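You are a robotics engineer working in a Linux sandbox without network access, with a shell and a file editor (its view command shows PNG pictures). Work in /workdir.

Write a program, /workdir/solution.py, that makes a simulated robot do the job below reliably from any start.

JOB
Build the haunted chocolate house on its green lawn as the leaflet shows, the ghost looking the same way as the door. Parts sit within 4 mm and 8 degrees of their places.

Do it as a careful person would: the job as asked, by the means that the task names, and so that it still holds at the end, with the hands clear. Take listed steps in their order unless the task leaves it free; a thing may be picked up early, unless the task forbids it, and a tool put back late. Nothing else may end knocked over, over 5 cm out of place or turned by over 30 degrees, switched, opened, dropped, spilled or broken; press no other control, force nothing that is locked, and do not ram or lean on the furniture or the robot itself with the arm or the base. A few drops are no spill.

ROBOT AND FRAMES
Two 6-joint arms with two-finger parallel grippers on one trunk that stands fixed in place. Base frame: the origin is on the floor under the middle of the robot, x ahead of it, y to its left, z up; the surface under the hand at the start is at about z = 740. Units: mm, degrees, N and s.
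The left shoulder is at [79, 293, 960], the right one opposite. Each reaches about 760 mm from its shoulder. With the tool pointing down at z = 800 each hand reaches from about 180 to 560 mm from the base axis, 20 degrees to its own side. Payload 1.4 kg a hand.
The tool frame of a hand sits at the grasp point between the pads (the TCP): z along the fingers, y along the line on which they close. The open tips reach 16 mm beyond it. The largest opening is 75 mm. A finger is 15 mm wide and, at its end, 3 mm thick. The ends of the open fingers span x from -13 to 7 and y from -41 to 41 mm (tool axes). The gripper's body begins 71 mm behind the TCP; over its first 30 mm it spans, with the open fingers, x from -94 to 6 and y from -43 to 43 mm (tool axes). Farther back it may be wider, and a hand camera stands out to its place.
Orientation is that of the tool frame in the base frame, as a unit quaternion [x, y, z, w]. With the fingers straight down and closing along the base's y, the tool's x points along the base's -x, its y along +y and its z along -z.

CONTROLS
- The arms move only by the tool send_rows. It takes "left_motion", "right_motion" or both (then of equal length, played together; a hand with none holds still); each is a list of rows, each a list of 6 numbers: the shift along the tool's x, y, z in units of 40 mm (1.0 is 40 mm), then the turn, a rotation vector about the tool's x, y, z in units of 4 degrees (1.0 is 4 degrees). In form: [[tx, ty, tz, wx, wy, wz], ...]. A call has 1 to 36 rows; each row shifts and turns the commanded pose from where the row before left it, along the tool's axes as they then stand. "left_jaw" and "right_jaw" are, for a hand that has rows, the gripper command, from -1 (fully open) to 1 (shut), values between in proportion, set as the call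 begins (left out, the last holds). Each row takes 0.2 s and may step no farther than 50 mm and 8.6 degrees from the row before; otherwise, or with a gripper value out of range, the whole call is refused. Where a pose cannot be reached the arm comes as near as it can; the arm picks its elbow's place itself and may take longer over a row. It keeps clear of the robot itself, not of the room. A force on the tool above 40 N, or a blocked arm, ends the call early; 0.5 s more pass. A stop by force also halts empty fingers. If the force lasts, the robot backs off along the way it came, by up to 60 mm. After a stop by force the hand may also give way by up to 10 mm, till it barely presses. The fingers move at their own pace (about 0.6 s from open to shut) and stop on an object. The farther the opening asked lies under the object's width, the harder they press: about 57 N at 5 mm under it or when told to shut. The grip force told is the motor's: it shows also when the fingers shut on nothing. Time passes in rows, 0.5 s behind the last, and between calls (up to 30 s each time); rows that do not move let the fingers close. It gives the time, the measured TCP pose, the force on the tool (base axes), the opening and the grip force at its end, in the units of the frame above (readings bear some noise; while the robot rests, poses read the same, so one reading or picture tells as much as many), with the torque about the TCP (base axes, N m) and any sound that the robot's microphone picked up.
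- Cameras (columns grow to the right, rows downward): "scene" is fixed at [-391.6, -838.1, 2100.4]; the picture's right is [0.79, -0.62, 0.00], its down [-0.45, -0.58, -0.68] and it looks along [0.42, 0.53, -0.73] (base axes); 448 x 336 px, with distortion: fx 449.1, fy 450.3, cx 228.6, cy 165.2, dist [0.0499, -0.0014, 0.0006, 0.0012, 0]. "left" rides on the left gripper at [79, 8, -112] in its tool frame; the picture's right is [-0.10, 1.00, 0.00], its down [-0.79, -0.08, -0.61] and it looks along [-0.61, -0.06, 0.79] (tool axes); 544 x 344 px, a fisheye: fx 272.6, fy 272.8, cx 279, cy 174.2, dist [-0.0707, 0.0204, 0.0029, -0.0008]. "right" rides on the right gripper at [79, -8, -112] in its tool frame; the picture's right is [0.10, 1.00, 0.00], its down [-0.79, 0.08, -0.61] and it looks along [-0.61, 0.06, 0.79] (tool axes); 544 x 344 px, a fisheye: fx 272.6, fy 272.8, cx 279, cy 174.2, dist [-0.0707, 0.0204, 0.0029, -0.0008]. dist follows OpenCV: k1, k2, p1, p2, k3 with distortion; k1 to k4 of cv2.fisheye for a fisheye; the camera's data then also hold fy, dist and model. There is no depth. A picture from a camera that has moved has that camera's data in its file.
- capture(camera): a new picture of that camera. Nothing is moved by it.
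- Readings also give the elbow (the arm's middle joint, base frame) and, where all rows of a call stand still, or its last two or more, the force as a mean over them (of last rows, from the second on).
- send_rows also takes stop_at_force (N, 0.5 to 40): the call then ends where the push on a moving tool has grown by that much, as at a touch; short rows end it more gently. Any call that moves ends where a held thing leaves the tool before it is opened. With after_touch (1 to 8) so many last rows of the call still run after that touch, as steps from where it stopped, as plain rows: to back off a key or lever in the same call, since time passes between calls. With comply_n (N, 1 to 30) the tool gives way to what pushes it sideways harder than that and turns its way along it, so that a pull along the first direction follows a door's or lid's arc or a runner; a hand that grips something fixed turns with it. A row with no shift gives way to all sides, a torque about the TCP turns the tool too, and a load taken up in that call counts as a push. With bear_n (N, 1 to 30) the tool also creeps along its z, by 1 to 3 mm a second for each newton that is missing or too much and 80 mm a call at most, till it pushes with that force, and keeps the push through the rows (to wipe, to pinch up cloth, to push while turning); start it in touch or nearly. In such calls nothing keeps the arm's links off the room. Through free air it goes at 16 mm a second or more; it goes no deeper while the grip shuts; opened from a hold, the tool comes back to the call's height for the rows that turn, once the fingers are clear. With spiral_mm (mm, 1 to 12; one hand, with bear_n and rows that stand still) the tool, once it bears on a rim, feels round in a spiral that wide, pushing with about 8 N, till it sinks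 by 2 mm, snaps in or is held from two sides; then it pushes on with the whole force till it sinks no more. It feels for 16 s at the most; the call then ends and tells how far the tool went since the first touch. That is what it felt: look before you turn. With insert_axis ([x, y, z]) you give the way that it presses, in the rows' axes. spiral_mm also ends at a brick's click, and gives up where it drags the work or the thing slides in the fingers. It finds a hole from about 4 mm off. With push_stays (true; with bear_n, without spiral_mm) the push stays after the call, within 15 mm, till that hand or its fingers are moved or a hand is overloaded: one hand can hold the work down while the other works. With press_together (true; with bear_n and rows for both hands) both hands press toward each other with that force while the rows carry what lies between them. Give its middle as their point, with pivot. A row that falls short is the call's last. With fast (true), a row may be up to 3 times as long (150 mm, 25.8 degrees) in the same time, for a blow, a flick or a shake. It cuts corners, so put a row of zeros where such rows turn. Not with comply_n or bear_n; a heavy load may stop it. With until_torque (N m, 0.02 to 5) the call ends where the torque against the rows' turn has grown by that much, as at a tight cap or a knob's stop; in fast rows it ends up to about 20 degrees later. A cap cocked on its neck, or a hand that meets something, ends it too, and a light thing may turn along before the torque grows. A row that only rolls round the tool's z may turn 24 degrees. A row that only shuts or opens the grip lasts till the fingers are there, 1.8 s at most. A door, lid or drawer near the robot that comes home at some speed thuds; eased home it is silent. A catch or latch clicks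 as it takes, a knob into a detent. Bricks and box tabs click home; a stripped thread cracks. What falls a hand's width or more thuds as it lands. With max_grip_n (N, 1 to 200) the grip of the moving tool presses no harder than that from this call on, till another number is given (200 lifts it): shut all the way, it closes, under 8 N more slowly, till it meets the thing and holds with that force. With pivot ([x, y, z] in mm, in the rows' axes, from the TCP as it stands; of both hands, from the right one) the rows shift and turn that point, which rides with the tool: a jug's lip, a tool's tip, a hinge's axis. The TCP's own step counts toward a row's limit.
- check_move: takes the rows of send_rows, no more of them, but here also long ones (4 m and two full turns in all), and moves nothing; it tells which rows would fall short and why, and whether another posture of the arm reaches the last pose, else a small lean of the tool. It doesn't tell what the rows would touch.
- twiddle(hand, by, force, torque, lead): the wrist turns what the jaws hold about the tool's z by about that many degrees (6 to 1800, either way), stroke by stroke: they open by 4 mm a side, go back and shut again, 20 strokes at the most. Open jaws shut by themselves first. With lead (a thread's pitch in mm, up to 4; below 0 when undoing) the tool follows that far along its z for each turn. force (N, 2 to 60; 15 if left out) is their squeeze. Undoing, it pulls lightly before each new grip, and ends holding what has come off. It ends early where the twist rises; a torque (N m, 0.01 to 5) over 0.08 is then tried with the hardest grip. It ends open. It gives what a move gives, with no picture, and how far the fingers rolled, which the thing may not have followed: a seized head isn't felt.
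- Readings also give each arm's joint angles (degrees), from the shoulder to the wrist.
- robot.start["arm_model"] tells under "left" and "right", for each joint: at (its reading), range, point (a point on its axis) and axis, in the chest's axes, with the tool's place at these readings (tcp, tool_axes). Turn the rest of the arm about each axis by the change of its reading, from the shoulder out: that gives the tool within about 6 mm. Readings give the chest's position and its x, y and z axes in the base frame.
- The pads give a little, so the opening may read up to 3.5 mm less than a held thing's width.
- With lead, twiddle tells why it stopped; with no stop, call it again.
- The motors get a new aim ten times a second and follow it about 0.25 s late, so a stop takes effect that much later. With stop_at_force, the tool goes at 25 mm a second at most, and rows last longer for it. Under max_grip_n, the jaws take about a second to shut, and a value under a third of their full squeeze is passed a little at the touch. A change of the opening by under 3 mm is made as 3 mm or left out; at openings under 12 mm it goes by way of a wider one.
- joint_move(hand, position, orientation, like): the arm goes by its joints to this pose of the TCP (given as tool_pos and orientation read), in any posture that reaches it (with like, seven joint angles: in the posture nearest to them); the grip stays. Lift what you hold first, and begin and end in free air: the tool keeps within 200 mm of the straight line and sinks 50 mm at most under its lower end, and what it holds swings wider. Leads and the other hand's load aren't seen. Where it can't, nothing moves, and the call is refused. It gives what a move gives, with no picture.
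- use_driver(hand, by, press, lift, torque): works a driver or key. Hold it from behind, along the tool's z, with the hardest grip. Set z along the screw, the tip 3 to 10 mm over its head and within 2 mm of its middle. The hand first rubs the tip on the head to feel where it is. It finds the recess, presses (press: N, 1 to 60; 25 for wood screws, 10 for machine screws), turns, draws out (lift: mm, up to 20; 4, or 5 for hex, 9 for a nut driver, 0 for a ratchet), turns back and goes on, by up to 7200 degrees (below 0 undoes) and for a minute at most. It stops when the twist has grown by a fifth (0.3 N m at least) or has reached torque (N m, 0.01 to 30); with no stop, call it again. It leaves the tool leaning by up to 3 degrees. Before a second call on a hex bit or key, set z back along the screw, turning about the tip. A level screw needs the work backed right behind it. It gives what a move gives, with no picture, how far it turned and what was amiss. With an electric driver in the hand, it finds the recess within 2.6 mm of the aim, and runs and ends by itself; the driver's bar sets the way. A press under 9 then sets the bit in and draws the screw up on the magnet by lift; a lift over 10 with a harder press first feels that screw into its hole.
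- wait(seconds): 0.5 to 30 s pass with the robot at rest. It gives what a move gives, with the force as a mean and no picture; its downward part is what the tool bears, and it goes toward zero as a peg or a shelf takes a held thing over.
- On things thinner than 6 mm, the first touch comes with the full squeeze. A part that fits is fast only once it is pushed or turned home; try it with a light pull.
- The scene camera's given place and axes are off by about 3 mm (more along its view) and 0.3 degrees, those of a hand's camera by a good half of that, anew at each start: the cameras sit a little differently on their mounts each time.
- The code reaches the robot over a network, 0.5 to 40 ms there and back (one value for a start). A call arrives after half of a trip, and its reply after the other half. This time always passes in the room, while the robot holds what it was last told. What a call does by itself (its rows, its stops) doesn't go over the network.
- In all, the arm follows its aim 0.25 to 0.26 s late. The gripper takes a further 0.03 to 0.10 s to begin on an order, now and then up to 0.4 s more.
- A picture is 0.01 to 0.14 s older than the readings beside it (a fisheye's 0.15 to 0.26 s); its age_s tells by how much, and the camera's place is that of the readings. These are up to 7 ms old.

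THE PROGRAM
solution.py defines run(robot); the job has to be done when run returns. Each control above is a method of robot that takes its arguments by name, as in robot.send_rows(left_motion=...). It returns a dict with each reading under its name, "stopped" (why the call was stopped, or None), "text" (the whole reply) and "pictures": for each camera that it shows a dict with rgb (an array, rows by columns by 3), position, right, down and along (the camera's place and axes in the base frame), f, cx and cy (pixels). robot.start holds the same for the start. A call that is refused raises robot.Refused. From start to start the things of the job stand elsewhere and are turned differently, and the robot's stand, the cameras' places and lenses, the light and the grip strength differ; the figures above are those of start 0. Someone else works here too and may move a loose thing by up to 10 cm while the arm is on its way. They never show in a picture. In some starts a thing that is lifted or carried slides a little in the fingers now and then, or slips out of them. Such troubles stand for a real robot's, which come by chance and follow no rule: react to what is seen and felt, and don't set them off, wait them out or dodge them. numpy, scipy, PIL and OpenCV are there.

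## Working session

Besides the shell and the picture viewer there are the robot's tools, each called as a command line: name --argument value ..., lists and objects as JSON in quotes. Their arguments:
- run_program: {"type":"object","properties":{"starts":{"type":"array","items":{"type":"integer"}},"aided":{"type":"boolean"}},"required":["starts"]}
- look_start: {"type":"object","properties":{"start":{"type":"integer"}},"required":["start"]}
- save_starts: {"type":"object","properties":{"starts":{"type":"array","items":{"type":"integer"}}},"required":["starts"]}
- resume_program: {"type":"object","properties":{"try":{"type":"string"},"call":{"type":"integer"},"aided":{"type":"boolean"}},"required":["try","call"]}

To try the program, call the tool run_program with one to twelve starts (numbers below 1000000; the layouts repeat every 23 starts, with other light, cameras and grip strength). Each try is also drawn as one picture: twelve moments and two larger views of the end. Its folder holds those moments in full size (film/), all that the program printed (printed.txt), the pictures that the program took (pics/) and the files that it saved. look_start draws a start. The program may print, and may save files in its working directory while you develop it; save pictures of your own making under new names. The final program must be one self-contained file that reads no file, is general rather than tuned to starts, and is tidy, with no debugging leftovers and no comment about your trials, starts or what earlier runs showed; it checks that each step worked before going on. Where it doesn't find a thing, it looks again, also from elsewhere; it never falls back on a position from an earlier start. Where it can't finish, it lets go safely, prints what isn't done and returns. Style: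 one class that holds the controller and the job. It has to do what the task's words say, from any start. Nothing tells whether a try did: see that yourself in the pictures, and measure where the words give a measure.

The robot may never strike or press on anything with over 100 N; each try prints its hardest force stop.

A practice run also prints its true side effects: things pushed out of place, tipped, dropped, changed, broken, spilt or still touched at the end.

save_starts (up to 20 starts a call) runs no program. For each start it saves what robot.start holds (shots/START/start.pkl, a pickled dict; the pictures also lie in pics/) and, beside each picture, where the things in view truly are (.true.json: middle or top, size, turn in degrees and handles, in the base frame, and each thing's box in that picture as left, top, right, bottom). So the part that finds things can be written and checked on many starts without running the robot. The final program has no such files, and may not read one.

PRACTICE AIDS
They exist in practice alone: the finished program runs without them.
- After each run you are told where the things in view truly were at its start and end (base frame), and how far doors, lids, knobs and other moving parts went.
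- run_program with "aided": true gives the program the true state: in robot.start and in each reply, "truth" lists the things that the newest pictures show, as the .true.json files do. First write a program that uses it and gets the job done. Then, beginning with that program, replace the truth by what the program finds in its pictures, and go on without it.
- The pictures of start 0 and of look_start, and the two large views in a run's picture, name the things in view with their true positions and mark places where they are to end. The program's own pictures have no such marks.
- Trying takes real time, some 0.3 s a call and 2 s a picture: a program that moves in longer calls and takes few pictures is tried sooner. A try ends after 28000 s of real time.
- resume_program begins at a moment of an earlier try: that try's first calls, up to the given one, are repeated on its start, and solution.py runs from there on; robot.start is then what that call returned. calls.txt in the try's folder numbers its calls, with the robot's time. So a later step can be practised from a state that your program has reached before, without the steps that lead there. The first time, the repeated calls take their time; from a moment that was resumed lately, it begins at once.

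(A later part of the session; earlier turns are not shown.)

```bash
cd /workdir && cat src/dev.py; cat pt.py; cat ptall.sh; cat res.sh; cat lg.sh; cat truth.py; python truth.py | head -80
```

```text
# ================================================================ development add-on
import pickle, time, traceback, os
np.set_printoptions(precision=1, suppress=True, linewidth=200)


class Proxy:
    def __init__(s, robot, n=0):
        s.r, s.start, s.Refused, s.n, s.log, s.truth = robot, robot.start, robot.Refused, n, [], None

    def __getattr__(s, name):
        def call(**k):
            reply = getattr(s.r, name)(**k)
            s.n += 1
            s.truth = reply.get('truth', s.truth)
            s.log.append((s.n, name, k, {a: b for a, b in reply.items() if a != 'pictures'}))
            return reply
        return call


def draw(view, scale=2):
    im = cv2.resize((255 * (view.rgb[:, :, ::-1] / 255.) ** .75).astype(np.uint8), None, fx=scale, fy=scale, interpolation=cv2.INTER_CUBIC)
    for line, m, q, left in getattr(view, 'fits', []):
        for u, n, mm, qq, l in zip(line.pixels, line.normals, m, q, left):
            p = ((u + (mm - l) * n + .5) * scale - .5)
            c = (0, 255, 0) if qq > .12 and abs(l) < 1 else (0, 255, 255) if qq > .12 else (0, 0, 255)
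            cv2.circle(im, (int(round(p[0] * 4)), int(round(p[1] * 4))), 4, c, -1, cv2.LINE_AA, 2)
    return im


class Dev(Builder):
    def say(s, *a):
        print('[%d %.1f]' % (s.robot.n, s.reply['t']), *a, flush=True)

    def checkpoint(s, tag):
        state = {k: v for k, v in vars(s).items() if k not in ('robot', 'reply')}
        state['reply'] = {k: v for k, v in s.reply.items() if k != 'pictures'}
        shapes = [t.shape for t in s.things]
        for t in s.things: t.shape = None
        pickle.dump(state, open('ck%03d_%s.pkl' % (s.robot.n, tag), 'wb'))
        for t, shape in zip(s.things, shapes): t.shape = shape

    def resume(s, path):
        vars(s).update(pickle.load(open(path, 'rb')))
        for t in s.things: t.shape = MODELS[t.kind]
        s.robot.n = int(os.path.basename(path)[2:5])

    def survey(s):
        if not s.robot.n: super().survey()

    def play(s, arm, postures, gap=None, pressing=False, **options):
        try:
            lag = super().play(arm, postures, gap, pressing, **options)
        except RuntimeError:
            s.say('STOP', s.reply.get('text', '')[:400])
            raise
        h = arm.hand
        s.say('  play', h[0], len(postures), 'gap %.1f' % arm.gap, 'lag', s.read_tool(h)[:3, :3] @ lag[:3], lag[3:], 'F', s.reply[h + '_contact_force'],
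              [l for l in s.reply['text'].split('\n') if 'sound' in l.lower() or 'short' in l.lower() or 'heard' in l.lower()] or '')
        return lag

    def look(s, arm):
        s.checkpoint('look')
        t = time.time()
        view = super().look(arm)
        cv2.imwrite('ov%03d.jpg' % s.robot.n, draw(view))
        s.say('  look', arm.hand[0], ' '.join('%s%s:%.0f/%d' % ('!' * bool(th.missed), th.kind[:4], 100 * th.support, th.shown) for th in s.things if th.shown), '%.1fs' % (time.time() - t))
        if arm.held:
            th = arm.held
            pose, rates = s.relative(arm.camera, th)
            s.say('    in hand', as_step(th.pose @ arm.grasp.pose), 'sd', np.sqrt(np.diag(rates @ s.covariance @ rates.T)))
            if getattr(s, 'aim', None):
                s.say('    to seat', as_step(between(s.place(s.aim[0]) @ s.aim[1], s.place(th))))
        return view

    def seek(s, thing, views):
        t = time.time()
        found = super().seek(thing, views)
        s.say('seek', thing.kind, '%.2f' % thing.trust, found and as_step(thing.pose), '%.1fs' % (time.time() - t))
        return found

    def take(s, plan):
        g = plan.grasp.pose
        s.aim = None
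        s.say('TAKE', plan.thing.kind, plan.arm.hand, 'lean %.0f' % (np.degrees(np.arccos(-g[2, 2])) * np.sign(g[2, 0])), g[:3, 3], 'w', plan.grasp.width, 'gap', plan.start.gap, 'cost %.1f' % plan.cost)
        return super().take(plan)

    def advance(s, thing, base, spot):
        s.checkpoint('advance')
        super().advance(thing, base, spot)
        if thing.parent is base:
            seat = min(s.seats(thing, spot), key=lambda seat: length(as_step(between(seat, thing.pose))[3:]))
            s.say('PLACED', thing.kind, as_step(between(seat, thing.pose)), s.seated(thing, base, spot))
            s.tell_truth(thing)

    def tell_truth(s, thing):
        T = s.robot.truth or []
        for lawn in [t for t in T if 'lawn' in t['name']]:
            pose = shift(*lawn['centre'][:2], TABLE) @ turn(Z, lawn['yaw'])
            for t in T:
                if thing.kind in t['name']:
                    p = apply(np.linalg.inv(pose), np.array(t['centre'], float))[0]
                    if abs(p[0]) < 150 and abs(p[1]) < 110:
                        s.say('   truth', t['name'], p, '%.1f' % ((t['yaw'] - lawn['yaw'] + 180) % 360 - 180), t['foot_top_z'])

    def insert(s, arm, base, seat):
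        s.aim = base, seat
        s.checkpoint('insert')
        s.say('INSERT', arm.held.kind)
        return super().insert(arm, base, seat)

    def set_down(s, arm, base, seat):
        s.aim = base, seat
        s.checkpoint('setdown')
        s.say('SET DOWN', arm.held.kind)
        return super().set_down(arm, base, seat)


def main(b):
    b.build()


def run(robot):
    proxy = Proxy(robot)
    if len(robot.start.get('pictures') or {}) < 2:
        proxy.start = pickle.load(open('/workdir/shots/19/start.pkl', 'rb'))
    b = Dev(proxy)
    b.reply = robot.start
    t = time.time()
    try:
        main(b)
    except Exception:
        print(traceback.format_exc())
    print('real %.0f s, cpu %.0f s' % (time.time() - t, time.process_time()))
    pickle.dump(b.robot.log, open('calls.pkl', 'wb'))
# planning-only test with a kinematic fake robot and true poses
import pickle,sys,time
for f in ('p1','p2','p3','p4'):
    src=(src if f!='p1' else '')+open(f'src/{f}.py').read()
open('/tmp/sol_pt.py','w').write(src); exec(compile(src,'/tmp/sol_pt.py','exec'))
from truth import truth
np.set_printoptions(precision=1,suppress=True,linewidth=200)
NAMES={'chocolate lawn':'lawn','slotted block':'block','purple roof':'roof','round tower':'tower','purple spire':'spire','chocolate ghost':'ghost','chocolate pumpkin':'pumpkin','leaflet':'leaflet'}
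def tpose(t): return shift(t['centre'][0],t['centre'][1],t['foot_top_z'][0])@turn(Z,t['yaw'])
class Fake:
    Refused=ValueError
    def __init__(s,st):
        s.start=pickle.load(open(f'shots/{st}/start.pkl','rb'));s.d=dict(s.start);s.t=0;s.calls=0;s.d['stopped']=None;s.d['text']=''
        s.T={}
        for h in SIDE:
            s.T[h]=shift(*s.d[h+'_tool_pos']);s.T[h][:3,:3]=Rotation.from_quat(s.d[h+'_orientation']).as_matrix()
    def send_rows(s,**k):
        s.calls+=1
        for h in SIDE:
            if h+'_motion' not in k: continue
            for r in k[h+'_motion']:
                r=np.array(r)*ROW
                assert length(r[:3])<50 and length(r[3:])<8.6,r
                s.T[h]=s.T[h]@as_pose(r);s.t+=.2
                q=arm_joints(h,s.T[h])
                if not joint_room(q)>-2: print('   BAD',h,q)
            s.t+=.5
            s.d[h+'_tool_pos']=s.T[h][:3,3];s.d[h+'_orientation']=Rotation.from_matrix(s.T[h][:3,:3]).as_quat()
            if h+'_jaw' in k: s.d[h+'_finger_gap']=s.width-.5 if k[h+'_jaw']>.99 else (1-k[h+'_jaw'])*37.5
        return dict(s.d)
class B(Builder):
    pics=0
    def look(s,arm):
        s.pics+=1
        return 1
    def make_view(s,*a): return 1
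    def seek(s,th,views):
        T=[t for t in s.T if NAMES.get(t['name'])==th.kind]
        if T: s.reset(th,None,tpose(T[0]),spread(1,1,1,1,1,1))
        elif th.kind=='block': s.reset(th,None,shift(505,455,740)@turn(Z,-100),spread(1,1,1,1,1,1))
        th.face[90]=5
        return True
    def suppose(s,th,*a):
        f=th.face;super().suppose(th,*a);th.face=f
    def take(s,plan):
        s.robot.width=plan.grasp.width;g=plan.grasp.pose
        lean=np.degrees(np.arccos(-g[2,2]))*np.sign(g[2,0])
        s.o.append('%s:%s%+.0f%s/%.0f c%.1f'%(plan.thing.kind[:4],plan.arm.hand[0],lean,'E' if plan.grasp.width==72 else '',plan.start.gap-plan.grasp.width,plan.cost))
        super().take(plan)
    def drag_block(s,plan,goal):
        s.o.append('DRAG%s'%as_step(between(s.block.pose,goal))[[0,1,5]].round());super().drag_block(plan,goal)
if __name__=='__main__':
  for st in map(int,sys.argv[1:]):
    r=Fake(st);b=B(r);b.T=truth(st);b.o=[];t0=time.time()
    import os
    if os.environ.get('NOISE'):
        rng=np.random.default_rng(st+int(os.environ['NOISE']))
        for a in b.arms.values(): a.offsets=rng.normal(0,2,6);a.base.pose=as_pose(rng.normal(0,1,6)*[7,5,5,.3,.3,.3])
    b.build()
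    print(st,'sim %.0f s, %d calls, %d pics, cpu %.0f'%(r.t,r.calls,b.pics,time.time()-t0),' '.join(b.o),flush=True)
#!/bin/bash
export OMP_NUM_THREADS=1 OPENBLAS_NUM_THREADS=1
mkdir -p /tmp/pt; echo $@ | tr ' ' '\n' | xargs -P 2 -I{} sh -c 'timeout 150 python3 pt.py {} > /tmp/pt/{}.txt 2>&1 || echo {} TIMEOUT/ERR >> /tmp/pt/{}.txt'
for s in $@; do uniq -c /tmp/pt/$s.txt | tail -12 | cut -c6-; done
#!/bin/bash
# ./res.sh RUN CKNAME [python statement run after resuming]
cd /workdir; ls runs/$1/$2* | head -3
f=$(ls /workdir/runs/$1/$2* | head -1)
printf 'def main(b):\n    b.resume("%s")\n    %s\n    b.build()\n' "$f" "${3:-pass}" > /tmp/xres.py
./build.sh dev /tmp/xres.py && python3 -c "import ast;ast.parse(open('solution.py').read())"
#!/bin/bash
# condensed log
for r in "$@"; do echo "== $r"; awk '/play . (2[89]|3[0-9]) / && ins {print; next} /INSERT|SET DOWN/{ins=1} /PLACED/{ins=0} /to seat/{if(ins)print; next} /  play |  look |in hand|seek|INSERT|SET DOWN|   truth/{next} {print}' runs/$r/printed.txt | uniq | cut -c1-150; done
import json,glob,pickle
def truth(s):
    out=[]
    for c in ('scene','left','right'):
        for t in json.load(open(f'shots/{s}/pics/000_{c}.true.json'))['things']:
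            if not any(o['name']==t['name'] and o['centre']==t['centre'] for o in out): out.append(t)
    return out
if __name__=='__main__':
  names=set()
  for s in range(23):
    T=truth(s)
    d=pickle.load(open(f'shots/{s}/start.pkl','rb'))
    l=f'{s:2d} '
    for n in ('chocolate lawn','slotted block','purple roof','round tower','purple spire','chocolate ghost','chocolate pumpkin'):
        t=[t for t in T if t['name']==n]
        l+= n.split()[1][:4]+(' %4d %4d %4d | '%(*t[0]['centre'][:2],t[0]['yaw']) if t else ' -- | ')
    print(l, T[0]['foot_top_z'], d['left_tool_pos'],d['right_tool_pos'])
    for t in T: names.add((t['name'],tuple(t['size']),tuple(t['foot_top_z'])))
  for n in sorted(names): print(n)
 0 lawn  433  119 -121 | bloc  411  413 -111 | roof  495 -170  -90 | towe  276 -230  180 | spir  487 -298  147 | ghos  315  -90  -75 | pump  599 -119  -41 |  [740.0, 756.0] [349.4, 185.0, 958.2] [323.6, -84.6, 958.5]
 1 lawn  509   31  -24 | bloc  560  291  -95 | roof  641 -258  -81 | towe  438 -219   85 | spir  476 -368   88 | ghos  618 -398 -123 | pump  373 -308 -140 |  [740.0, 756.0] [269.0, 448.9, 1013.1] [249.5, -470.8, 1013.7]
 2 lawn  461  221   -1 | bloc  444  469  -62 | roof  448 -196  -85 | towe  544    9  -52 | spir  284 -206   41 | ghos  323  -12   73 | pump  256  294  -29 |  [740.0, 756.0] [367.5, 276.3, 958.5] [274.1, -12.3, 958.3]
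 3 lawn  436  110 -103 | bloc  471  386  -97 | roof  646  -33  -87 | towe  351 -203  -11 | spir  638  110  101 | ghos  450 -334   75 | pump  543 -275 -124 |  [740.0, 756.0] [234.4, 496.0, 988.0] [262.5, -75.4, 982.3]
 4 lawn  413  122   87 | bloc  408  395  -78 | roof  446 -252  -98 | towe  374 -127   63 | spir  259   11   29 | ghos  211  226   -9 | pump  287  -85  117 |  [740.0, 756.0] [305.2, 134.2, 998.6] [259.6, -84.5, 993.8]
 5 lawn  551  160    1 | bloc -- | roof  581  -30   -5 | towe  361  -51 -122 | spir  358 -157 -109 | ghos  511 -162   69 | pump  409  333 -140 |  [740.0, 756.0] [212.3, 511.8, 992.9] [272.6, -17.6, 989.7]
 6 lawn  504  167 -112 | bloc  458  460 -116 | roof  612 -106  -10 | towe  383 -208 -131 | spir  297   -2  -16 | ghos  412  -41  -87 | pump  299 -108  160 |  [740.0, 756.0] [224.0, 505.0, 990.8] [271.8, -28.0, 958.8]
 7 lawn  524  207  176 | bloc  473  420  -95 | roof  619  -49 -109 | towe  480 -112 -126 | spir  566 -317 -154 | ghos  432   12 -113 | pump  423 -295   93 |  [740.0, 756.0] [364.3, 282.4, 958.3] [266.7, -64.8, 990.8]
 8 lawn  497  182  -26 | bloc  479  469  -74 | roof  489  -72   81 | towe  624  -36 -171 | spir  351  -70  177 | ghos  346 -230  119 | pump  506 -198   51 |  [740.0, 756.0] [212.7, 514.3, 997.4] [270.1, -39.1, 958.7]
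 9 lawn  418   98  -93 | bloc  440  348  -83 | roof  472 -254   14 | towe  342 -177  -23 | spir  453  -91  166 | ghos  267  -49  135 | pump  535  -89  116 |  [740.0, 756.0] [299.4, 149.0, 1014.3] [356.0, -171.5, 957.6]
10 lawn  404   48 -163 | bloc  346  340  -64 | roof  525 -323   49 | towe  302 -203   64 | spir  252 -362 -151 | ghos  398 -160  141 | pump  342 -373  132 |  [740.0, 756.0] [318.6, 98.6, 958.4] [352.1, -179.7, 958.3]
11 lawn  541  132  103 | bloc  566  409 -105 | roof  607 -231 -100 | towe  500 -407   11 | spir  472 -150  139 | ghos  407 -258 -157 | pump  398  -74 -116 |  [740.0, 756.0] [258.6, 464.1, 958.1] [261.9, -459.8, 957.0]
12 lawn  432  210   96 | bloc  451  513 -107 | roof  561  -23  178 | towe  548 -180  138 | spir  383 -167   11 | ghos  351    6   77 | pump  408  -80  128 |  [740.0, 756.0] [309.5, 245.5, 958.3] [273.5, -16.1, 958.3]
13 lawn  563  252 -177 | bloc  546  477 -104 | roof  621  -31  103 | towe  555 -276  146 | spir  410  -57 -160 | ghos  458 -184 -177 | pump  391   46  -87 |  [740.0, 756.0] [367.3, 239.4, 958.6] [271.1, -34.9, 992.3]
14 lawn  497  115   99 | bloc  487  390  -87 | roof  518 -165  -89 | towe  513 -376  130 | spir  373  -95  169 | ghos  339   -2  170 | pump  400 -180 -100 |  [740.0, 756.0] [256.3, 463.2, 1018.1] [303.3, -140.5, 958.5]
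15 lawn  428  184  176 | bloc  398  431  -98 | roof  499 -105 -172 | towe  329   20  155 | spir  653 -178 -122 | ghos  377 -102 -114 | pump  266  -78   44 |  [740.0, 756.0] [195.9, 522.0, 957.6] [303.2, -386.4, 955.8]
16 lawn  485   50 -175 | bloc  556  347 -120 | roof  620 -168   81 | towe  440 -162 -172 | spir  415 -317   14 | ghos  681   23 -167 | pump  525 -291   90 |  [740.0, 756.0] [313.5, 538.1, 958.2] [323.1, -83.3, 958.6]
17 lawn  563  106  175 | bloc  489  310  -86 | roof  728 -306 -101 | towe  476 -163 -144 | spir  352    8  167 | ghos  393 -191  -54 | pump  407  -64  -73 |  [740.0, 756.0] [258.2, 461.0, 1010.0] [356.2, -171.5, 958.4]
18 lawn  418  149  173 | bloc  483  391  -63 | roof  557 -290  166 | towe  406 -285 -116 | spir  570 -135  142 | ghos  294  -27   69 | pump  296 -102   30 |  [740.0, 756.0] [313.8, 113.8, 990.6] [321.5, -92.3, 958.3]
19 lawn  455   56  -84 | bloc  445  288  -89 | roof  494 -213  163 | towe  311 -317  119 | spir  276  -82  -31 | ghos  383 -358   94 | pump  292   45  -41 |  [740.0, 756.0] [310.4, 122.4, 991.7] [296.9, -152.5, 990.7]
20 lawn  449   64   -8 | bloc  418  332  -69 | roof  475 -253 -152 | towe  327 -362 -107 | spir  385 -111 -153 | ghos  288 -115   87 | pump  238  121  -60 |  [740.0, 756.0] [320.5, 96.2, 958.4] [344.3, -192.8, 958.4]
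21 lawn  544  170   -3 | bloc  512  403  -85 | roof  618 -101  -34 | towe  397 -365  -87 | spir  479 -142  112 | ghos  527   23 -113 | pump  700 -259  -53 |  [740.0, 756.0] [370.3, 223.5, 958.6] [273.8, -440.9, 1000.9]
22 lawn  476   77  108 | bloc  339  393 -100 | roof  500 -211  -92 | towe  377 -242  120 | spir  258  -60  -24 | ghos  290  274 -167 | pump  247   14 -115 |  [740.0, 756.0] [299.5, 149.7, 987.0] [302.2, -140.4, 1015.9]
('chocolate ghost', (34.0, 34.0, 58.0), (740.0, 798.0))
('chocolate lawn', (280.0, 200.0, 16.0), (740.0, 756.0))
('chocolate pumpkin', (40.0, 40.0, 46.0), (740.0, 786.0))
('door gable', (110.0, 11.0, 118.0), (748.0, 866.0))
('leaflet', (420.0, 193.0, 265.0), (740.0, 1005.0))
('moon gable', (110.0, 8.0, 118.0), (748.0, 866.0))
('purple roof', (136.0, 112.0, 92.0), (740.0, 832.0))
('purple spire', (46.0, 46.0, 65.0), (740.0, 805.0))
('round tower', (40.0, 40.0, 118.0), (740.0, 858.0))
('side wall', (72.0, 8.0, 64.0), (748.0, 812.0))
('slotted block', (130.0, 230.0, 18.0), (740.0, 758.0))
('tombstone', (30.0, 8.0, 44.0), (748.0, 792.0))
```

View /workdir/start0/pics/000_scene.png

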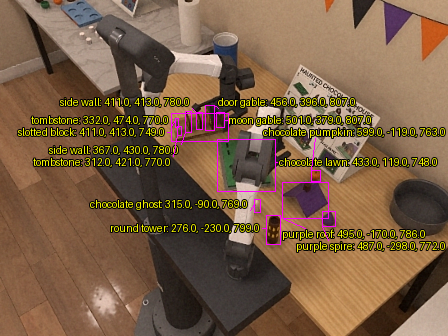

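```bash
cd /workdir && ls runs runs/016_start19 | head -80; cat x3.py
```

```text
runs:
002_start1
004_start2
005_start2
006_start19
007_start19
008_start19
009_start10
009_start3
009_start9
010_start17
010_start19
011_start17
011_start19
012_start19
013_start19
014_start19
015_start19
015_start42
016_start19
016_start42
016_start65
017_start65

runs/016_start19:
calls.pkl
calls.txt
ck002_look.pkl
ck004_look.pkl
ck006_look.pkl
ck008_look.pkl
ck011_look.pkl
ck013_look.pkl
ck015_look.pkl
ck017_look.pkl
ck018_advance.pkl
ck019_look.pkl
ck021_look.pkl
ck023_look.pkl
ck027_look.pkl
ck028_insert.pkl
ck029_look.pkl
ck031_look.pkl
ck033_look.pkl
ck037_look.pkl
ck038_advance.pkl
ck039_look.pkl
ck041_look.pkl
ck043_look.pkl
ck047_look.pkl
ck048_insert.pkl
ck049_look.pkl
ck051_look.pkl
ck055_look.pkl
ck056_advance.pkl
ck057_look.pkl
ck059_look.pkl
ck061_look.pkl
ck065_look.pkl
ck066_insert.pkl
ck067_look.pkl
ck069_look.pkl
ck073_look.pkl
ck074_advance.pkl
ck075_look.pkl
ck077_look.pkl
ck079_look.pkl
ck083_look.pkl
ck084_insert.pkl
ck085_look.pkl
ck087_look.pkl
ck089_look.pkl
ck093_look.pkl
ck094_advance.pkl
ck096_look.pkl
ck098_look.pkl
ck100_look.pkl
ck104_look.pkl
ck105_setdown.pkl
ck106_look.pkl
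def main(b):
    b.resume(CK)
    arm = next(a for a in b.arms.values() if a.held); thing = arm.held; base, seat = b.aim
    b.checkpoint = lambda t: None
    b.see_held = lambda view, thing: None
    say = b.say; b.say = lambda *a: None
    half, depth = FOOT[thing.kind]; lean = np.degrees(np.arcsin(min(DIP / (2 * half), 0.2))); way = turn(Z, WAY)
    def tools(steps):
        return np.array([b.place(base) @ seat @ way @ shift(half + along, across, depth + height) @ turn(X, -roll) @ turn(Y, lean) @ shift(-half) @ way.T @ np.linalg.inv(thing.pose) for along, across, height, roll in steps])
    def low():
        return apply(between(b.place(base) @ seat @ way, b.place(thing) @ way), np.array([half, 0, 0.]))[0] - [half, 0, depth]
    wag = np.sin(np.arange(1, 19) * np.pi / 3) * np.linspace(1.2, 2.6, 18)
    S = {'A': (0, 0, list(zip(wag, np.linspace(2.5, -4, 18)))),
         'B': (0, 0, list(zip([0, 0, 0, 2, 4, 6, 3, 0, -2, -4, -6, -8, -4, 0, 3, 6, 8, 10, 5, 0], np.r_[1.5, 0, -1, np.linspace(-1.2, -5, 17)]))),
         'C': (6, -2, list(zip([-2, -2, -2, -2, -1, 0, 1.5, 3, 4.5, 6, 7.5, 9, 5, 2], np.r_[1.5, 0, -1, -2, np.linspace(-2.2, -5, 10)])))}
    for e in (0, 1.5, -1.5, 2.5, -2.5, .8, -.8):
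        for name, (roll, y0, path) in S.items():
            for k in range(2):
                b.slide(arm, tools([(-2.5, y0 + e, 4, roll)])[0], 0.3); b.look(arm)
                if abs(low()[1] - y0 - e) < 1: break
            before = low()
            lag = b.play(arm, b.joints_for(arm, tools([(-2.5, y + e, z, roll) for y, z in path + path[-1:]])), pressing=True)
            F = b.reply[arm.hand + '_contact_force']
            b.loosen(arm.tool, spread(2, 2, 2, .6, .6, .4)); b.nudged(base); b.look(arm)
            say(name, e, 'before', before, 'after', low(), 'IN' if low()[2] < -2.5 else '--', 'lag', b.read_tool(arm.hand)[:3, :3] @ lag[:3], 'F', F, 'lawn %.2f' % b.lawn.support)
            b.slide(arm, shift(z=9) @ b.place(arm.tool), 0.3)
```

```bash
cd /workdir && cat lk.py col.py colplot.py mo.py; grep -n "look" runs/016_start65/printed.txt | sed -n 40,75p | cut -c1-170
```

```text
# offline replay of one look: python3 lk.py RUN N [x0 y0 x1 y1 scale]
import pickle,sys,json,glob
src=''.join(open(f'src/{f}.py').read() for f in ('p1','p2','p3','p4','dev'))
open('/tmp/sol_lk.py','w').write(src); exec(compile(src,'/tmp/sol_lk.py','exec'))
from PIL import Image
def picture(run,n):
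    log=pickle.load(open(f'runs/{run}/calls.pkl','rb'))
    caps=[c for c in log if c[1]=='capture']
    k=[c[0] for c in caps].index(n); cam=caps[k][2]['camera']
    files=sorted(f for f in glob.glob(f'runs/{run}/pics/*.png'))
    files=files[len(files)-len(caps):]
    d=json.load(open(files[k][:-4]+'.json')); d['rgb']=np.array(Image.open(files[k]).convert('RGB'))
    last=[c for c in log if c[0]<n and c[1]!='capture']
    return cam,d,(last[-1][3] if last else None),caps[k][3]
class R:
    Refused=ValueError
    def __init__(s,run,n):
        s.cam,s.pic,s.last,s.cap=picture(run,n)
        s.start=pickle.load(open('shots/19/start.pkl','rb'))
    def capture(s,camera): return dict(s.cap,pictures={camera:s.pic})
def load(run,n):
    r=R(run,n);b=Dev(Proxy(r));b.resume(f'runs/{run}/ck{n-1:03d}_look.pkl');b.reply=r.last or b.reply;b.checkpoint=lambda t:None
    return b,b.arms[r.cam]
if __name__=='__main__':
    run,n=sys.argv[1],int(sys.argv[2]);b,arm=load(run,n)
    os.chdir('/tmp');view=b.look(arm)
    a=[int(v) for v in sys.argv[3:]] or [0,0,544,344,2]
    k=a[4];im=draw(view,k)[a[1]*k:a[3]*k,a[0]*k:a[2]*k]
    if len(sys.argv)>3:
        view.fits=[];im=np.hstack([im,draw(view,k)[a[1]*k:a[3]*k,a[0]*k:a[2]*k]])
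    cv2.imwrite('/tmp/lk.png',im)
# colour statistics: python3 col.py RUN:n1,n2 ...
exec(open('lk.py').read().split("if __name__")[0])
D={}
for spec in sys.argv[1:]:
  run,ns=spec.split(':')
  ns=[int(f[-7:-4]) for f in sorted(glob.glob(f'runs/{run}/ov*.jpg'))][int(ns[1:] or 0):] if ns[0]=='*' else map(int,ns.split(','))
  for n in ns:
    b,arm=load(run,n);view=Builder.look(b,arm)
    rows,cols=np.mgrid[0:344:2,0:544:2];px=np.c_[cols.ravel(),rows.ravel()]
    d,c,o=b.cast(view,to_rays(view.lens,px));c=c.reshape(rows.shape).astype(np.float32);k=np.ones((3,3),np.uint8)
    good=np.array([t.support>.45 and t.shown>15 for t in b.things]+[False])
    ok=(cv2.erode(c,k)==cv2.dilate(c,k))&good[o].reshape(rows.shape)&(length(px-(279,174)).reshape(rows.shape)<265)
    sh=(shades(cv2.GaussianBlur(view.rgb,(0,0),.8))-view.table)[rows,cols]
    for name,i in COLOUR.items(): D.setdefault(name,[]).append(sh[ok&(c==i)])
pickle.dump(D,open('/tmp/col.pkl','wb'))
exec(open('colplot.py').read())
if 'D' not in globals():
    exec(open('lk.py').read().split("if __name__")[0]);D=pickle.load(open('/tmp/col.pkl','rb'))
names=[n for n in D if sum(map(len,D[n]))>50 and n not in('paper','wood')];out=[]
lim=np.array([(-3,.6),(-1.,.8),(-1.4,1.1)]);W=230
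for n in names:
    v=np.vstack(D[n]);v=v[np.random.permutation(len(v))[:8000]];i=COLOUR[n];col=[];lk=likeness(v,i)**2
    for p,q in ((0,1),(0,2),(1,2)):
        im=np.full((W+70,W,3),255,np.uint8)
        f=lambda v:np.stack([(v[...,p]-lim[p,0])/np.ptp(lim[p])*W,(lim[q,1]-v[...,q])/np.ptp(lim[q])*(W+70)],-1).astype(int)
        for g in np.arange(-3,1.1,.5):
            a=f(np.full(3,g));c=(0,0,0) if g==0 else (220,220,220);cv2.line(im,(a[0],0),(a[0],999),c);cv2.line(im,(0,a[1]),(999,a[1]),c)
        u=f(v).clip(0,(W-1,W+69));im[u[:,1],u[:,0]]=np.c_[0*lk,200*(lk>.3),255*(lk<.5)]
        cv2.line(im,tuple(f(DARK[i])),tuple(f(LIGHT[i])),(255,0,0),1);cv2.putText(im,n+' %d%d'%(p,q),(3,14),0,.5,(0,0,0));im[:,-1]=im[-1]=128;col.append(im)
    out.append(np.vstack(col))
cv2.imwrite('/tmp/m.png',np.hstack(out))
# montage of overlays: python3 mo.py x0 y0 x1 y1 cols RUN:n,n ...   (coordinates in picture pixels)
import sys,cv2,numpy as np
x0,y0,x1,y1,c=map(int,sys.argv[1:6]);ims=[]
for spec in sys.argv[6:]:
    run,ns=spec.split(':')
    for n in ns.split(','):
        im=cv2.imread('runs/%s/ov%03d.jpg'%(run,int(n)))[2*y0:2*y1,2*x0:2*x1].copy();cv2.putText(im,run[-3:]+' '+n,(3,16),0,.6,(255,255,255),2);ims.append(im)
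ims+=[ims[0]*0]*(-len(ims)%c)
cv2.imwrite('/tmp/m.png',np.vstack([np.hstack(ims[k:k+c]) for k in range(0,len(ims),c)]))
151:[98 172.9]   look l lawn:91/195 leaf:79/58 side:0/23 side:30/60 door:100/46 moon:56/102 spir:100/29 pump:81/37 1.7s
155:[100 180.1]   look l lawn:95/182 leaf:90/52 side:0/23 side:42/59 door:84/45 moon:53/105 spir:100/26 pump:82/33 2.4s
161:[104 184.4]   look l lawn:94/180 leaf:78/69 side:0/19 side:25/51 door:96/49 moon:54/78 spir:91/32 pump:81/32 2.0s
167:[107 196.1]   look r lawn:88/232 leaf:40/111 side:20/10 moon:75/24 roof:83/104 spir:81/36 pump:61/23 2.2s
169:[109 198.3]   look r lawn:90/209 leaf:34/97 side:12/8 moon:85/26 roof:93/115 spir:86/35 pump:67/24 2.1s
171:[111 200.5]   look r lawn:90/134 leaf:36/80 side:43/7 moon:75/16 roof:91/182 spir:81/36 pump:58/26 2.6s
175:[115 208.6]   look r lawn:81/42 leaf:54/93 side:44/9 door:0/17 moon:0/13 roof:55/149 1.6s
179:[117 210.8]   look r lawn:85/96 leaf:52/100 door:88/8 roof:79/152 2.2s
186:[122 216.6]   look r lawn:87/76 leaf:60/114 roof:95/104 1.8s
191:[124 221.8]   look r towe:74/72 ghos:97/38 1.5s
193:[126 223.6]   look r towe:74/84 ghos:95/38 1.5s
195:[128 225.6]   look r towe:68/109 ghos:86/35 1.8s
199:[132 236.4]   look r lawn:66/151 leaf:53/106 tomb:60/5 tomb:75/8 side:0/31 door:0/10 roof:32/79 towe:62/72 1.9s
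203:[134 239.0]   look r !lawn:29/168 leaf:51/89 tomb:0/9 tomb:20/10 side:0/40 door:0/5 roof:16/85 towe:50/70 2.3s
207:[136 240.6]   look r lawn:82/172 leaf:71/91 tomb:100/5 tomb:100/7 side:0/33 door:38/21 roof:73/96 towe:59/70 2.2s
211:[138 247.9]   look r lawn:73/179 leaf:63/63 tomb:100/5 tomb:100/8 side:0/39 door:0/5 roof:65/72 towe:50/48 1.8s
217:[142 252.1]   look r lawn:82/141 leaf:59/135 tomb:100/6 tomb:100/8 side:0/37 door:9/11 roof:68/79 towe:59/56 2.0s
222:[144 258.4]   look r lawn:65/196 side:0/21 door:34/61 roof:85/95 towe:40/15 spir:95/61 pump:62/26 1.5s
224:[146 260.1]   look r lawn:72/190 side:0/21 door:32/63 roof:85/87 towe:36/11 spir:94/66 pump:52/23 1.5s
226:[148 262.4]   look r lawn:88/129 side:0/18 door:34/64 roof:84/62 towe:33/3 spir:97/89 pump:71/17 1.5s
230:[152 271.8]   look r lawn:98/103 leaf:52/124 tomb:100/6 tomb:100/8 side:0/30 roof:70/111 towe:69/36 spir:53/66 1.7s
234:[154 274.2]   look r lawn:85/104 leaf:74/114 tomb:100/5 tomb:100/6 side:0/35 door:47/19 roof:74/128 towe:46/46 spir:46/63 1.7s
238:[156 275.6]   look r lawn:85/104 leaf:80/114 tomb:100/5 tomb:100/6 side:0/35 door:53/19 roof:75/126 towe:50/46 spir:45/64 1.7s
242:[158 282.8]   look r lawn:72/148 leaf:65/100 tomb:100/5 tomb:100/6 side:0/38 door:8/12 roof:63/84 towe:23/39 spir:54/59 2.1s
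248:[162 287.1]   look r lawn:98/97 leaf:51/165 tomb:100/6 tomb:100/9 side:0/31 roof:85/103 towe:8/13 spir:88/48 1.4s
254:[165 297.6]   look l tomb:100/17 1.4s
256:[167 299.6]   look l tomb:100/20 tomb:100/18 1.7s
258:[169 301.1]   look l tomb:100/15 tomb:85/27 1.2s
262:[173 311.9]   look l lawn:100/104 leaf:81/43 tomb:67/21 side:100/8 door:67/12 moon:100/7 roof:68/194 towe:100/4 spir:100/32 pump:75/40 1.5s
266:[175 314.4]   look l lawn:91/106 leaf:100/27 tomb:73/30 side:78/65 door:40/15 moon:90/21 roof:45/145 pump:71/45 1.4s
270:[177 315.7]   look l lawn:90/98 leaf:100/27 tomb:71/31 side:83/66 door:33/15 moon:89/19 roof:47/146 pump:78/46 1.7s
274:[179 322.9]   look l lawn:83/131 leaf:61/31 tomb:82/33 side:70/56 door:62/13 moon:86/22 roof:39/115 pump:59/49 1.4s
```

```bash
cd /workdir && python3 mo.py 0 0 440 300 2 016_start65:132,134,154,175
```

```text
(no output)
```

View /tmp/m.png

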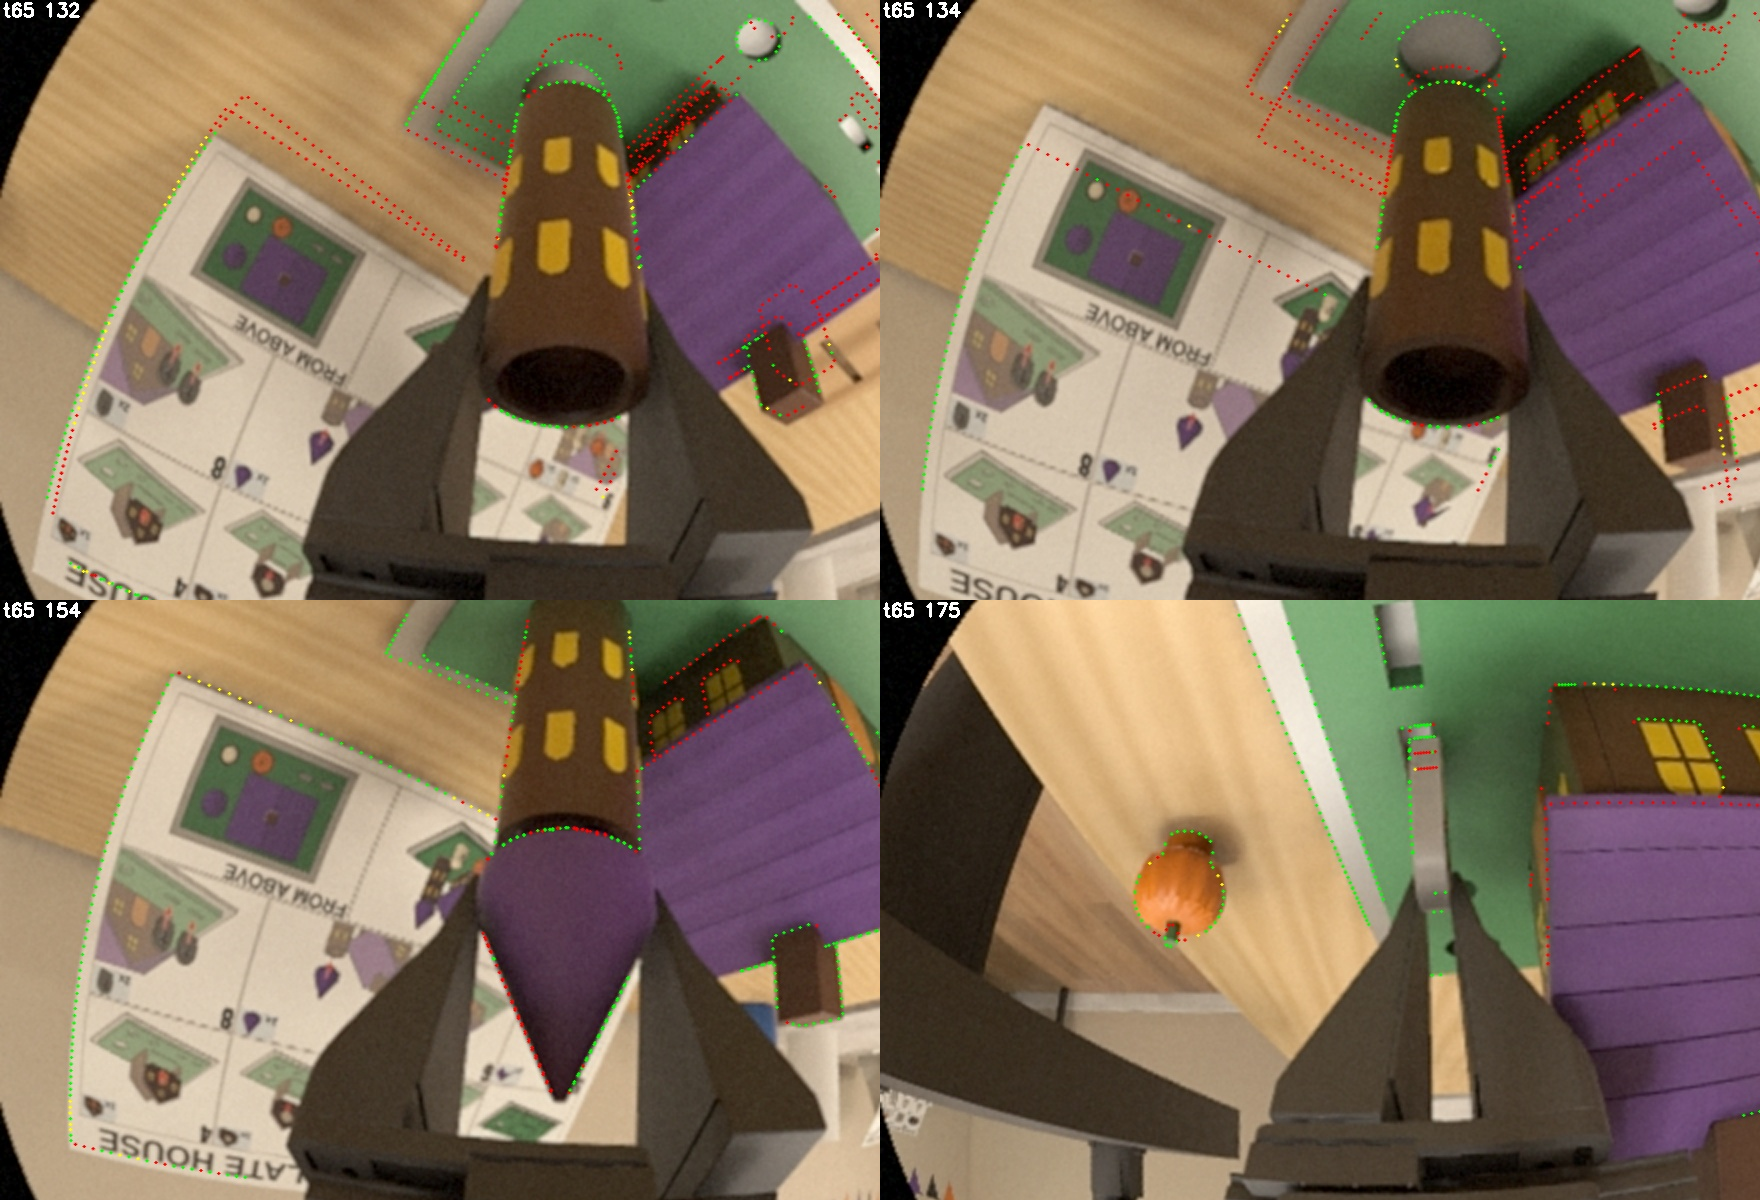

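```bash
cd /workdir && export OMP_NUM_THREADS=1 OPENBLAS_NUM_THREADS=1 && cat > inn.py <<'E'
# innovations of the lawn fit: python3 inn.py RUN
exec(open('lk.py').read().split("if __name__")[0])
run=sys.argv[1]
for n in [int(f[-7:-4]) for f in sorted(glob.glob(f'runs/{run}/ov*.jpg'))][8:]:
    b,arm=load(run,n);view=b.make_view(arm,b.robot.r.pic)
    if len(b.outline(view,[b.lawn]).owner)<60: continue
    pose,rates=b.relative(b.lawn,arm.tool);C=rates@b.covariance@rates.T
    b.loosen(arm.tool,spread(4,4,4,1,1,1))
    s=b.fit(view,[b.lawn])
    d=as_step(between(pose,b.relative(b.lawn,arm.tool)[0]))
    print(n,arm.hand[0],(arm.held.kind[:4] if arm.held else '----'),'%.2f'%s,d,'m %.1f'%np.sqrt(d@np.linalg.solve(C,d)),arm.joints.round(),arm.offsets)
E
python3 inn.py 016_start65 > /tmp/a.txt & python3 inn.py 016_start19 > /tmp/b.txt; wait; cat /tmp/a.txt | cut -c1-150 | head -60
```

```text
20 l ---- 0.96 [-1.4 -1.2  1.8 -0.2 -0.3 -0.2] m 1.5 [ 10.  18. 110.  49.  90. -81.] [ 0.2  1.2  0.2  2.  -0.6  1.3]
22 l ---- 0.98 [-1.   0.9 -1.3  0.   0.7 -0. ] m 2.6 [ 10.  22. 112.  43.  90. -81.] [ 0.   1.   0.5  1.9 -0.7  1.2]
24 l ---- 0.80 [ 1.6 -1.9 -2.1  0.1  0.2 -0.3] m 2.2 [ 10.  26. 116.  36.  90. -81.] [ 0.   1.   0.3  2.1 -0.7  1.2]
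28 l side 0.92 [-1.2  2.2  1.   0.  -0.1 -0.1] m 1.5 [20. 49. 58. 70. 91. 25.] [ 0.   1.  -0.1  2.6 -0.8  1.2]
30 l side 0.94 [-0.6 -1.2  1.3  0.2 -0.4  0.2] m 2.1 [20. 58. 57. 67. 89. 25.] [ 0.   0.9  0.1  2.5 -0.8  1.1]
32 l side 0.92 [ 0.  -0.5  0.2  0.1 -0.3  0.2] m 1.7 [20. 58. 57. 67. 89. 25.] [ 0.   0.9  0.   2.7 -0.7  1.1]
34 l side 0.85 [-1.4  1.3  0.9  0.   0.1 -0.2] m 0.8 [21. 51. 71. 53. 91. 26.] [ 0.   0.9 -0.   2.7 -0.7  1.1]
38 l ---- 0.90 [ 0.2  0.5  0.7  0.  -0.  -0.2] m 0.8 [21. 48. 64. 65. 91. 26.] [ 0.   0.9 -0.   2.7 -0.7  1.1]
40 l ---- 0.98 [-1.4 -2.7  1.4 -0.4 -0.  -0.1] m 2.1 [  2.  26.  97.  54.  75. -89.] [ 0.   0.9 -0.1  2.7 -0.7  1.1]
42 l ---- 0.94 [ 0.1 -0.9 -2.4 -0.5  0.4 -0.2] m 2.8 [  1.  28. 101.  47.  75. -89.] [ 0.   0.8 -0.   2.8 -0.7  1.1]
48 l side 0.91 [ 1.1  1.   1.1  0.   0.  -0. ] m 0.9 [ 34.  49.  57.  59. 101.  38.] [ 0.1  0.8  0.   2.7 -0.7  1.1]
50 l side 0.82 [ 0.  -0.6  0.5 -0.1  0.   0. ] m 0.5 [32. 58. 54. 57. 97. 38.] [-0.1  0.9  0.   2.7 -0.8  1.1]
52 l side 0.94 [-1.7  1.7  1.   0.   0.2 -0.2] m 1.1 [ 34.  53.  67.  45. 100.  38.] [-0.   0.9 -0.1  2.7 -0.8  1.1]
56 l ---- 0.88 [ 0.5  0.5  0.7 -0.   0.  -0.2] m 1.0 [ 34.  50.  59.  56. 100.  38.] [-0.   0.9 -0.1  2.8 -0.8  1.1]
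58 l ---- 0.70 [-1.  -1.7 -1.3 -0.1  0.2 -0. ] m 1.5 [ -0.  48.  53.  75.  75. -91.] [-0.   0.9 -0.2  2.8 -0.8  1.1]
60 l ---- 0.78 [ 1.1 -0.  -0.7 -0.   0.  -0.1] m 0.9 [  0.  48.  55.  73.  75. -91.] [ 0.1  1.  -0.4  3.1 -0.8  1.1]
62 l ---- 0.75 [ 0.1 -1.9 -0.7 -0.3  0.2 -0.3] m 2.3 [  1.  50.  64.  62.  75. -90.] [ 0.1  1.1 -0.5  3.1 -0.8  1.1]
66 l moon 0.97 [ 0.4 -0.2  0.3  0.1  0.2 -0.2] m 0.9 [ 25.  59.  38.  72.  77. -59.] [ 0.1  1.1 -0.5  3.1 -0.8  1.1]
68 l moon 0.96 [ 1.4  0.2  1.2  0.1 -0.  -0.4] m 2.1 [ 27.  55.  51.  63.  80. -58.] [ 0.1  1.1 -0.5  3.1 -0.8  1.1]
70 l moon 0.95 [ 0.7  0.4  0.   0.1 -0.2 -0.3] m 1.7 [ 27.  55.  51.  63.  80. -58.] [ 0.1  1.2 -0.5  3.1 -0.8  1.1]
72 l moon 0.94 [ 0.4  0.7 -1.8 -0.1 -0.1 -0.4] m 0.9 [ 26.  52.  60.  56.  77. -58.] [ 0.   1.1 -0.5  3.1 -0.8  1.1]
76 l moon 0.99 [ 0.1 -1.7  1.5  0.2  0.3  0. ] m 1.7 [ 25.  59.  38.  71.  77. -59.] [ 0.   1.1 -0.5  3.1 -0.8  1.1]
78 l moon 0.95 [ 2.5 -0.1  1.6  0.3 -0.  -0.4] m 2.7 [ 27.  55.  51.  63.  81. -57.] [ 0.   1.2 -0.6  3.2 -0.8  1.1]
80 l moon 0.95 [ 0.5  1.2 -0.9 -0.1 -0.3 -0.2] m 2.0 [ 27.  55.  50.  63.  81. -57.] [-0.   1.2 -0.6  3.2 -0.8  1.1]
82 l moon 0.89 [-0.9 -0.7  0.3  0.   0.  -0.1] m 0.5 [ 26.  53.  60.  55.  77. -58.] [-0.1  1.2 -0.6  3.2 -0.8  1.1]
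86 l ---- 0.94 [0.  0.  0.6 0.1 0.1 0.1] m 0.8 [ 24.  49.  53.  66.  77. -60.] [-0.   1.2 -0.6  3.2 -0.8  1.1]
88 l ---- 0.58 [ 0.5  1.8 -5.2 -0.3  0.4  0.1] m 3.3 [  6.  35.  76.  65.  90. -85.] [-0.   1.2 -0.6  3.2 -0.8  1. ]
90 l ---- 0.62 [ 1.1  1.4 -3.1 -0.2  0.4  0.3] m 2.7 [  6.  36.  77.  63.  91. -85.] [-0.   1.2 -0.6  3.2 -0.8  1.1]
96 l door 0.90 [-0.5 -0.2  0.  -0.1 -0.  -0. ] m 0.5 [ 39.  36.  74.  67.  90. -46.] [-0.   1.2 -0.6  3.2 -0.8  1.1]
98 l door 0.92 [-2.   0.7 -0.7  0.2 -0.3  0.1] m 1.8 [ 38.  50.  63.  68.  94. -47.] [-0.   1.2 -0.6  3.2 -0.8  1. ]
100 l door 0.94 [-0.8 -0.1 -0.2  0.2  0.   0.1] m 0.5 [ 36.  46.  71.  60.  92. -48.] [ 0.   1.1 -0.6  3.2 -0.8  1. ]
104 l ---- 0.94 [ 1.9  0.6  0.8 -0.1  0.  -0.4] m 2.1 [ 36.  45.  60.  73.  92. -48.] [ 0.   1.1 -0.6  3.2 -0.8  1. ]
107 r ---- 0.87 [-3.  -0.2  2.8 -0.2 -0.3 -0.3] m 2.0 [  6.  30.  89.  46.  60. -64.] [-0.   0.8  1.3  0.3  1.3  0. ]
109 r ---- 0.90 [-1.8 -0.7  1.8 -0.1 -0.1 -0.5] m 2.5 [  5.  32.  92.  41.  60. -64.] [ 0.   0.8  1.2  0.4  1.2 -0.1]
111 r ---- 0.87 [ 0.5 -1.3  1.6 -0.1 -0.5 -0.1] m 2.3 [  5.  35.  96.  34.  60. -65.] [-0.   0.8  1.1  0.5  1.2 -0.1]
117 r roof 0.86 [ 0.9  1.2  4.1 -0.   0.1 -0.3] m 2.4 [ 46.  56.  41.  55. 109.  35.] [ 0.   0.9  0.9  0.6  1.1 -0. ]
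122 r ---- 0.86 [ 1.7 -0.   0.7 -0.  -0.5 -0.1] m 2.0 [ 46.  57.  31.  64. 109.  36.] [-0.   1.   1.   0.5  1.1 -0. ]
132 r towe 0.83 [10.7  2.4  9.7 -0.1  2.4 -0.3] m 10.7 [33. 60. 24. 78. 88. -3.] [-0.3  1.2  0.2  1.2  1.1 -0. ]
134 r towe 0.77 [-19.3   1.5  -6.6   0.1  -2.5  -0.3] m 13.6 [33. 43. 71. 40. 87. -3.] [-0.3  1.1  0.2  1.3  1.1 -0. ]
136 r towe 0.84 [ 0.7 -0.  -0.6  0.1  0.7 -0.2] m 2.8 [32. 43. 73. 40. 87. -3.] [-0.2  1.2  0.1  1.3  1.1 -0. ]
138 r towe 0.73 [-1.  -0.6  0.3 -0.   0.1  0. ] m 0.5 [32. 55. 52. 55. 87. -3.] [-0.2  1.2  0.1  1.3  1.1 -0. ]
142 r ---- 0.83 [-0.3 -0.1  0.7  0.  -0.  -0. ] m 0.4 [33. 52. 44. 66. 87. -3.] [-0.2  1.2  0.1  1.3  1.1 -0. ]
144 r ---- 0.67 [ 1.7  4.7 -2.1  0.9  1.   0.1] m 5.0 [ 41.  10. 130.  27.  68. -62.] [-0.2  1.2  0.2  1.2  1.1 -0. ]
146 r ---- 0.61 [ 1.8 -0.  -3.  -0.5  0.2 -0.3] m 3.0 [ 42.  12. 131.  24.  67. -61.] [-0.2  1.1  0.4  1.   1.1  0. ]
148 r ---- 0.89 [ 0.1 -0.4  0.6 -0.  -0.1 -0.2] m 1.0 [ 42.  22. 134.  11.  67. -61.] [-0.2  1.1  0.4  1.   1.1 -0. ]
152 r spir 0.97 [-0.4  2.4  0.9  0.   0.1 -0.3] m 1.8 [33. 46. 46. 62. 87. -3.] [-0.2  1.1  0.4  1.1  1.1 -0. ]
154 r spir 0.83 [ 0.2  1.3  1.4  0.1  0.  -0.1] m 1.2 [32. 34. 83. 27. 86. -3.] [-0.2  1.1  0.4  1.1  1.1 -0. ]
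156 r spir 0.85 [ 0.   0.5  0.   0.  -0.  -0. ] m 0.5 [32. 34. 84. 26. 86. -3.] [-0.2  1.1  0.3  1.1  1.1 -0. ]
158 r spir 0.71 [-0.3 -1.7  0.7 -0.1 -0.   0.1] m 0.8 [32. 45. 65. 45. 86. -3.] [-0.2  1.1  0.3  1.1  1.1 -0. ]
162 r ---- 0.96 [-0.4  0.5  0.3  0.1 -0.  -0. ] m 0.7 [33. 46. 48. 59. 87. -2.] [-0.2  1.1  0.3  1.1  1.1 -0. ]
173 l tomb 0.99 [ 2.5 -0.  -3.1 -0.2  0.  -0.4] m 2.4 [ 23.  12. 121.  21.  57. -54.] [ 0.3  1.1 -0.5  3.1 -0.9  1. ]
175 l tomb 0.90 [ 0.6  1.  -1.1  0.4  0.2 -0.4] m 2.7 [ 28.  25. 116.  19.  67. -53.] [ 0.4  1.  -0.4  3.1 -0.9  1. ]
177 l tomb 0.88 [ 0.2  1.  -1.3  0.5  0.2 -0.5] m 3.2 [ 28.  25. 116.  19.  67. -53.] [ 0.3  1.  -0.3  3.1 -0.9  1.1]
179 l tomb 0.97 [-2.1  1.4 -2.8 -0.  -0.2 -0.3] m 1.7 [ 22.  25. 123.   5.  54. -55.] [ 0.3  1.  -0.3  3.  -0.9  1.1]
```

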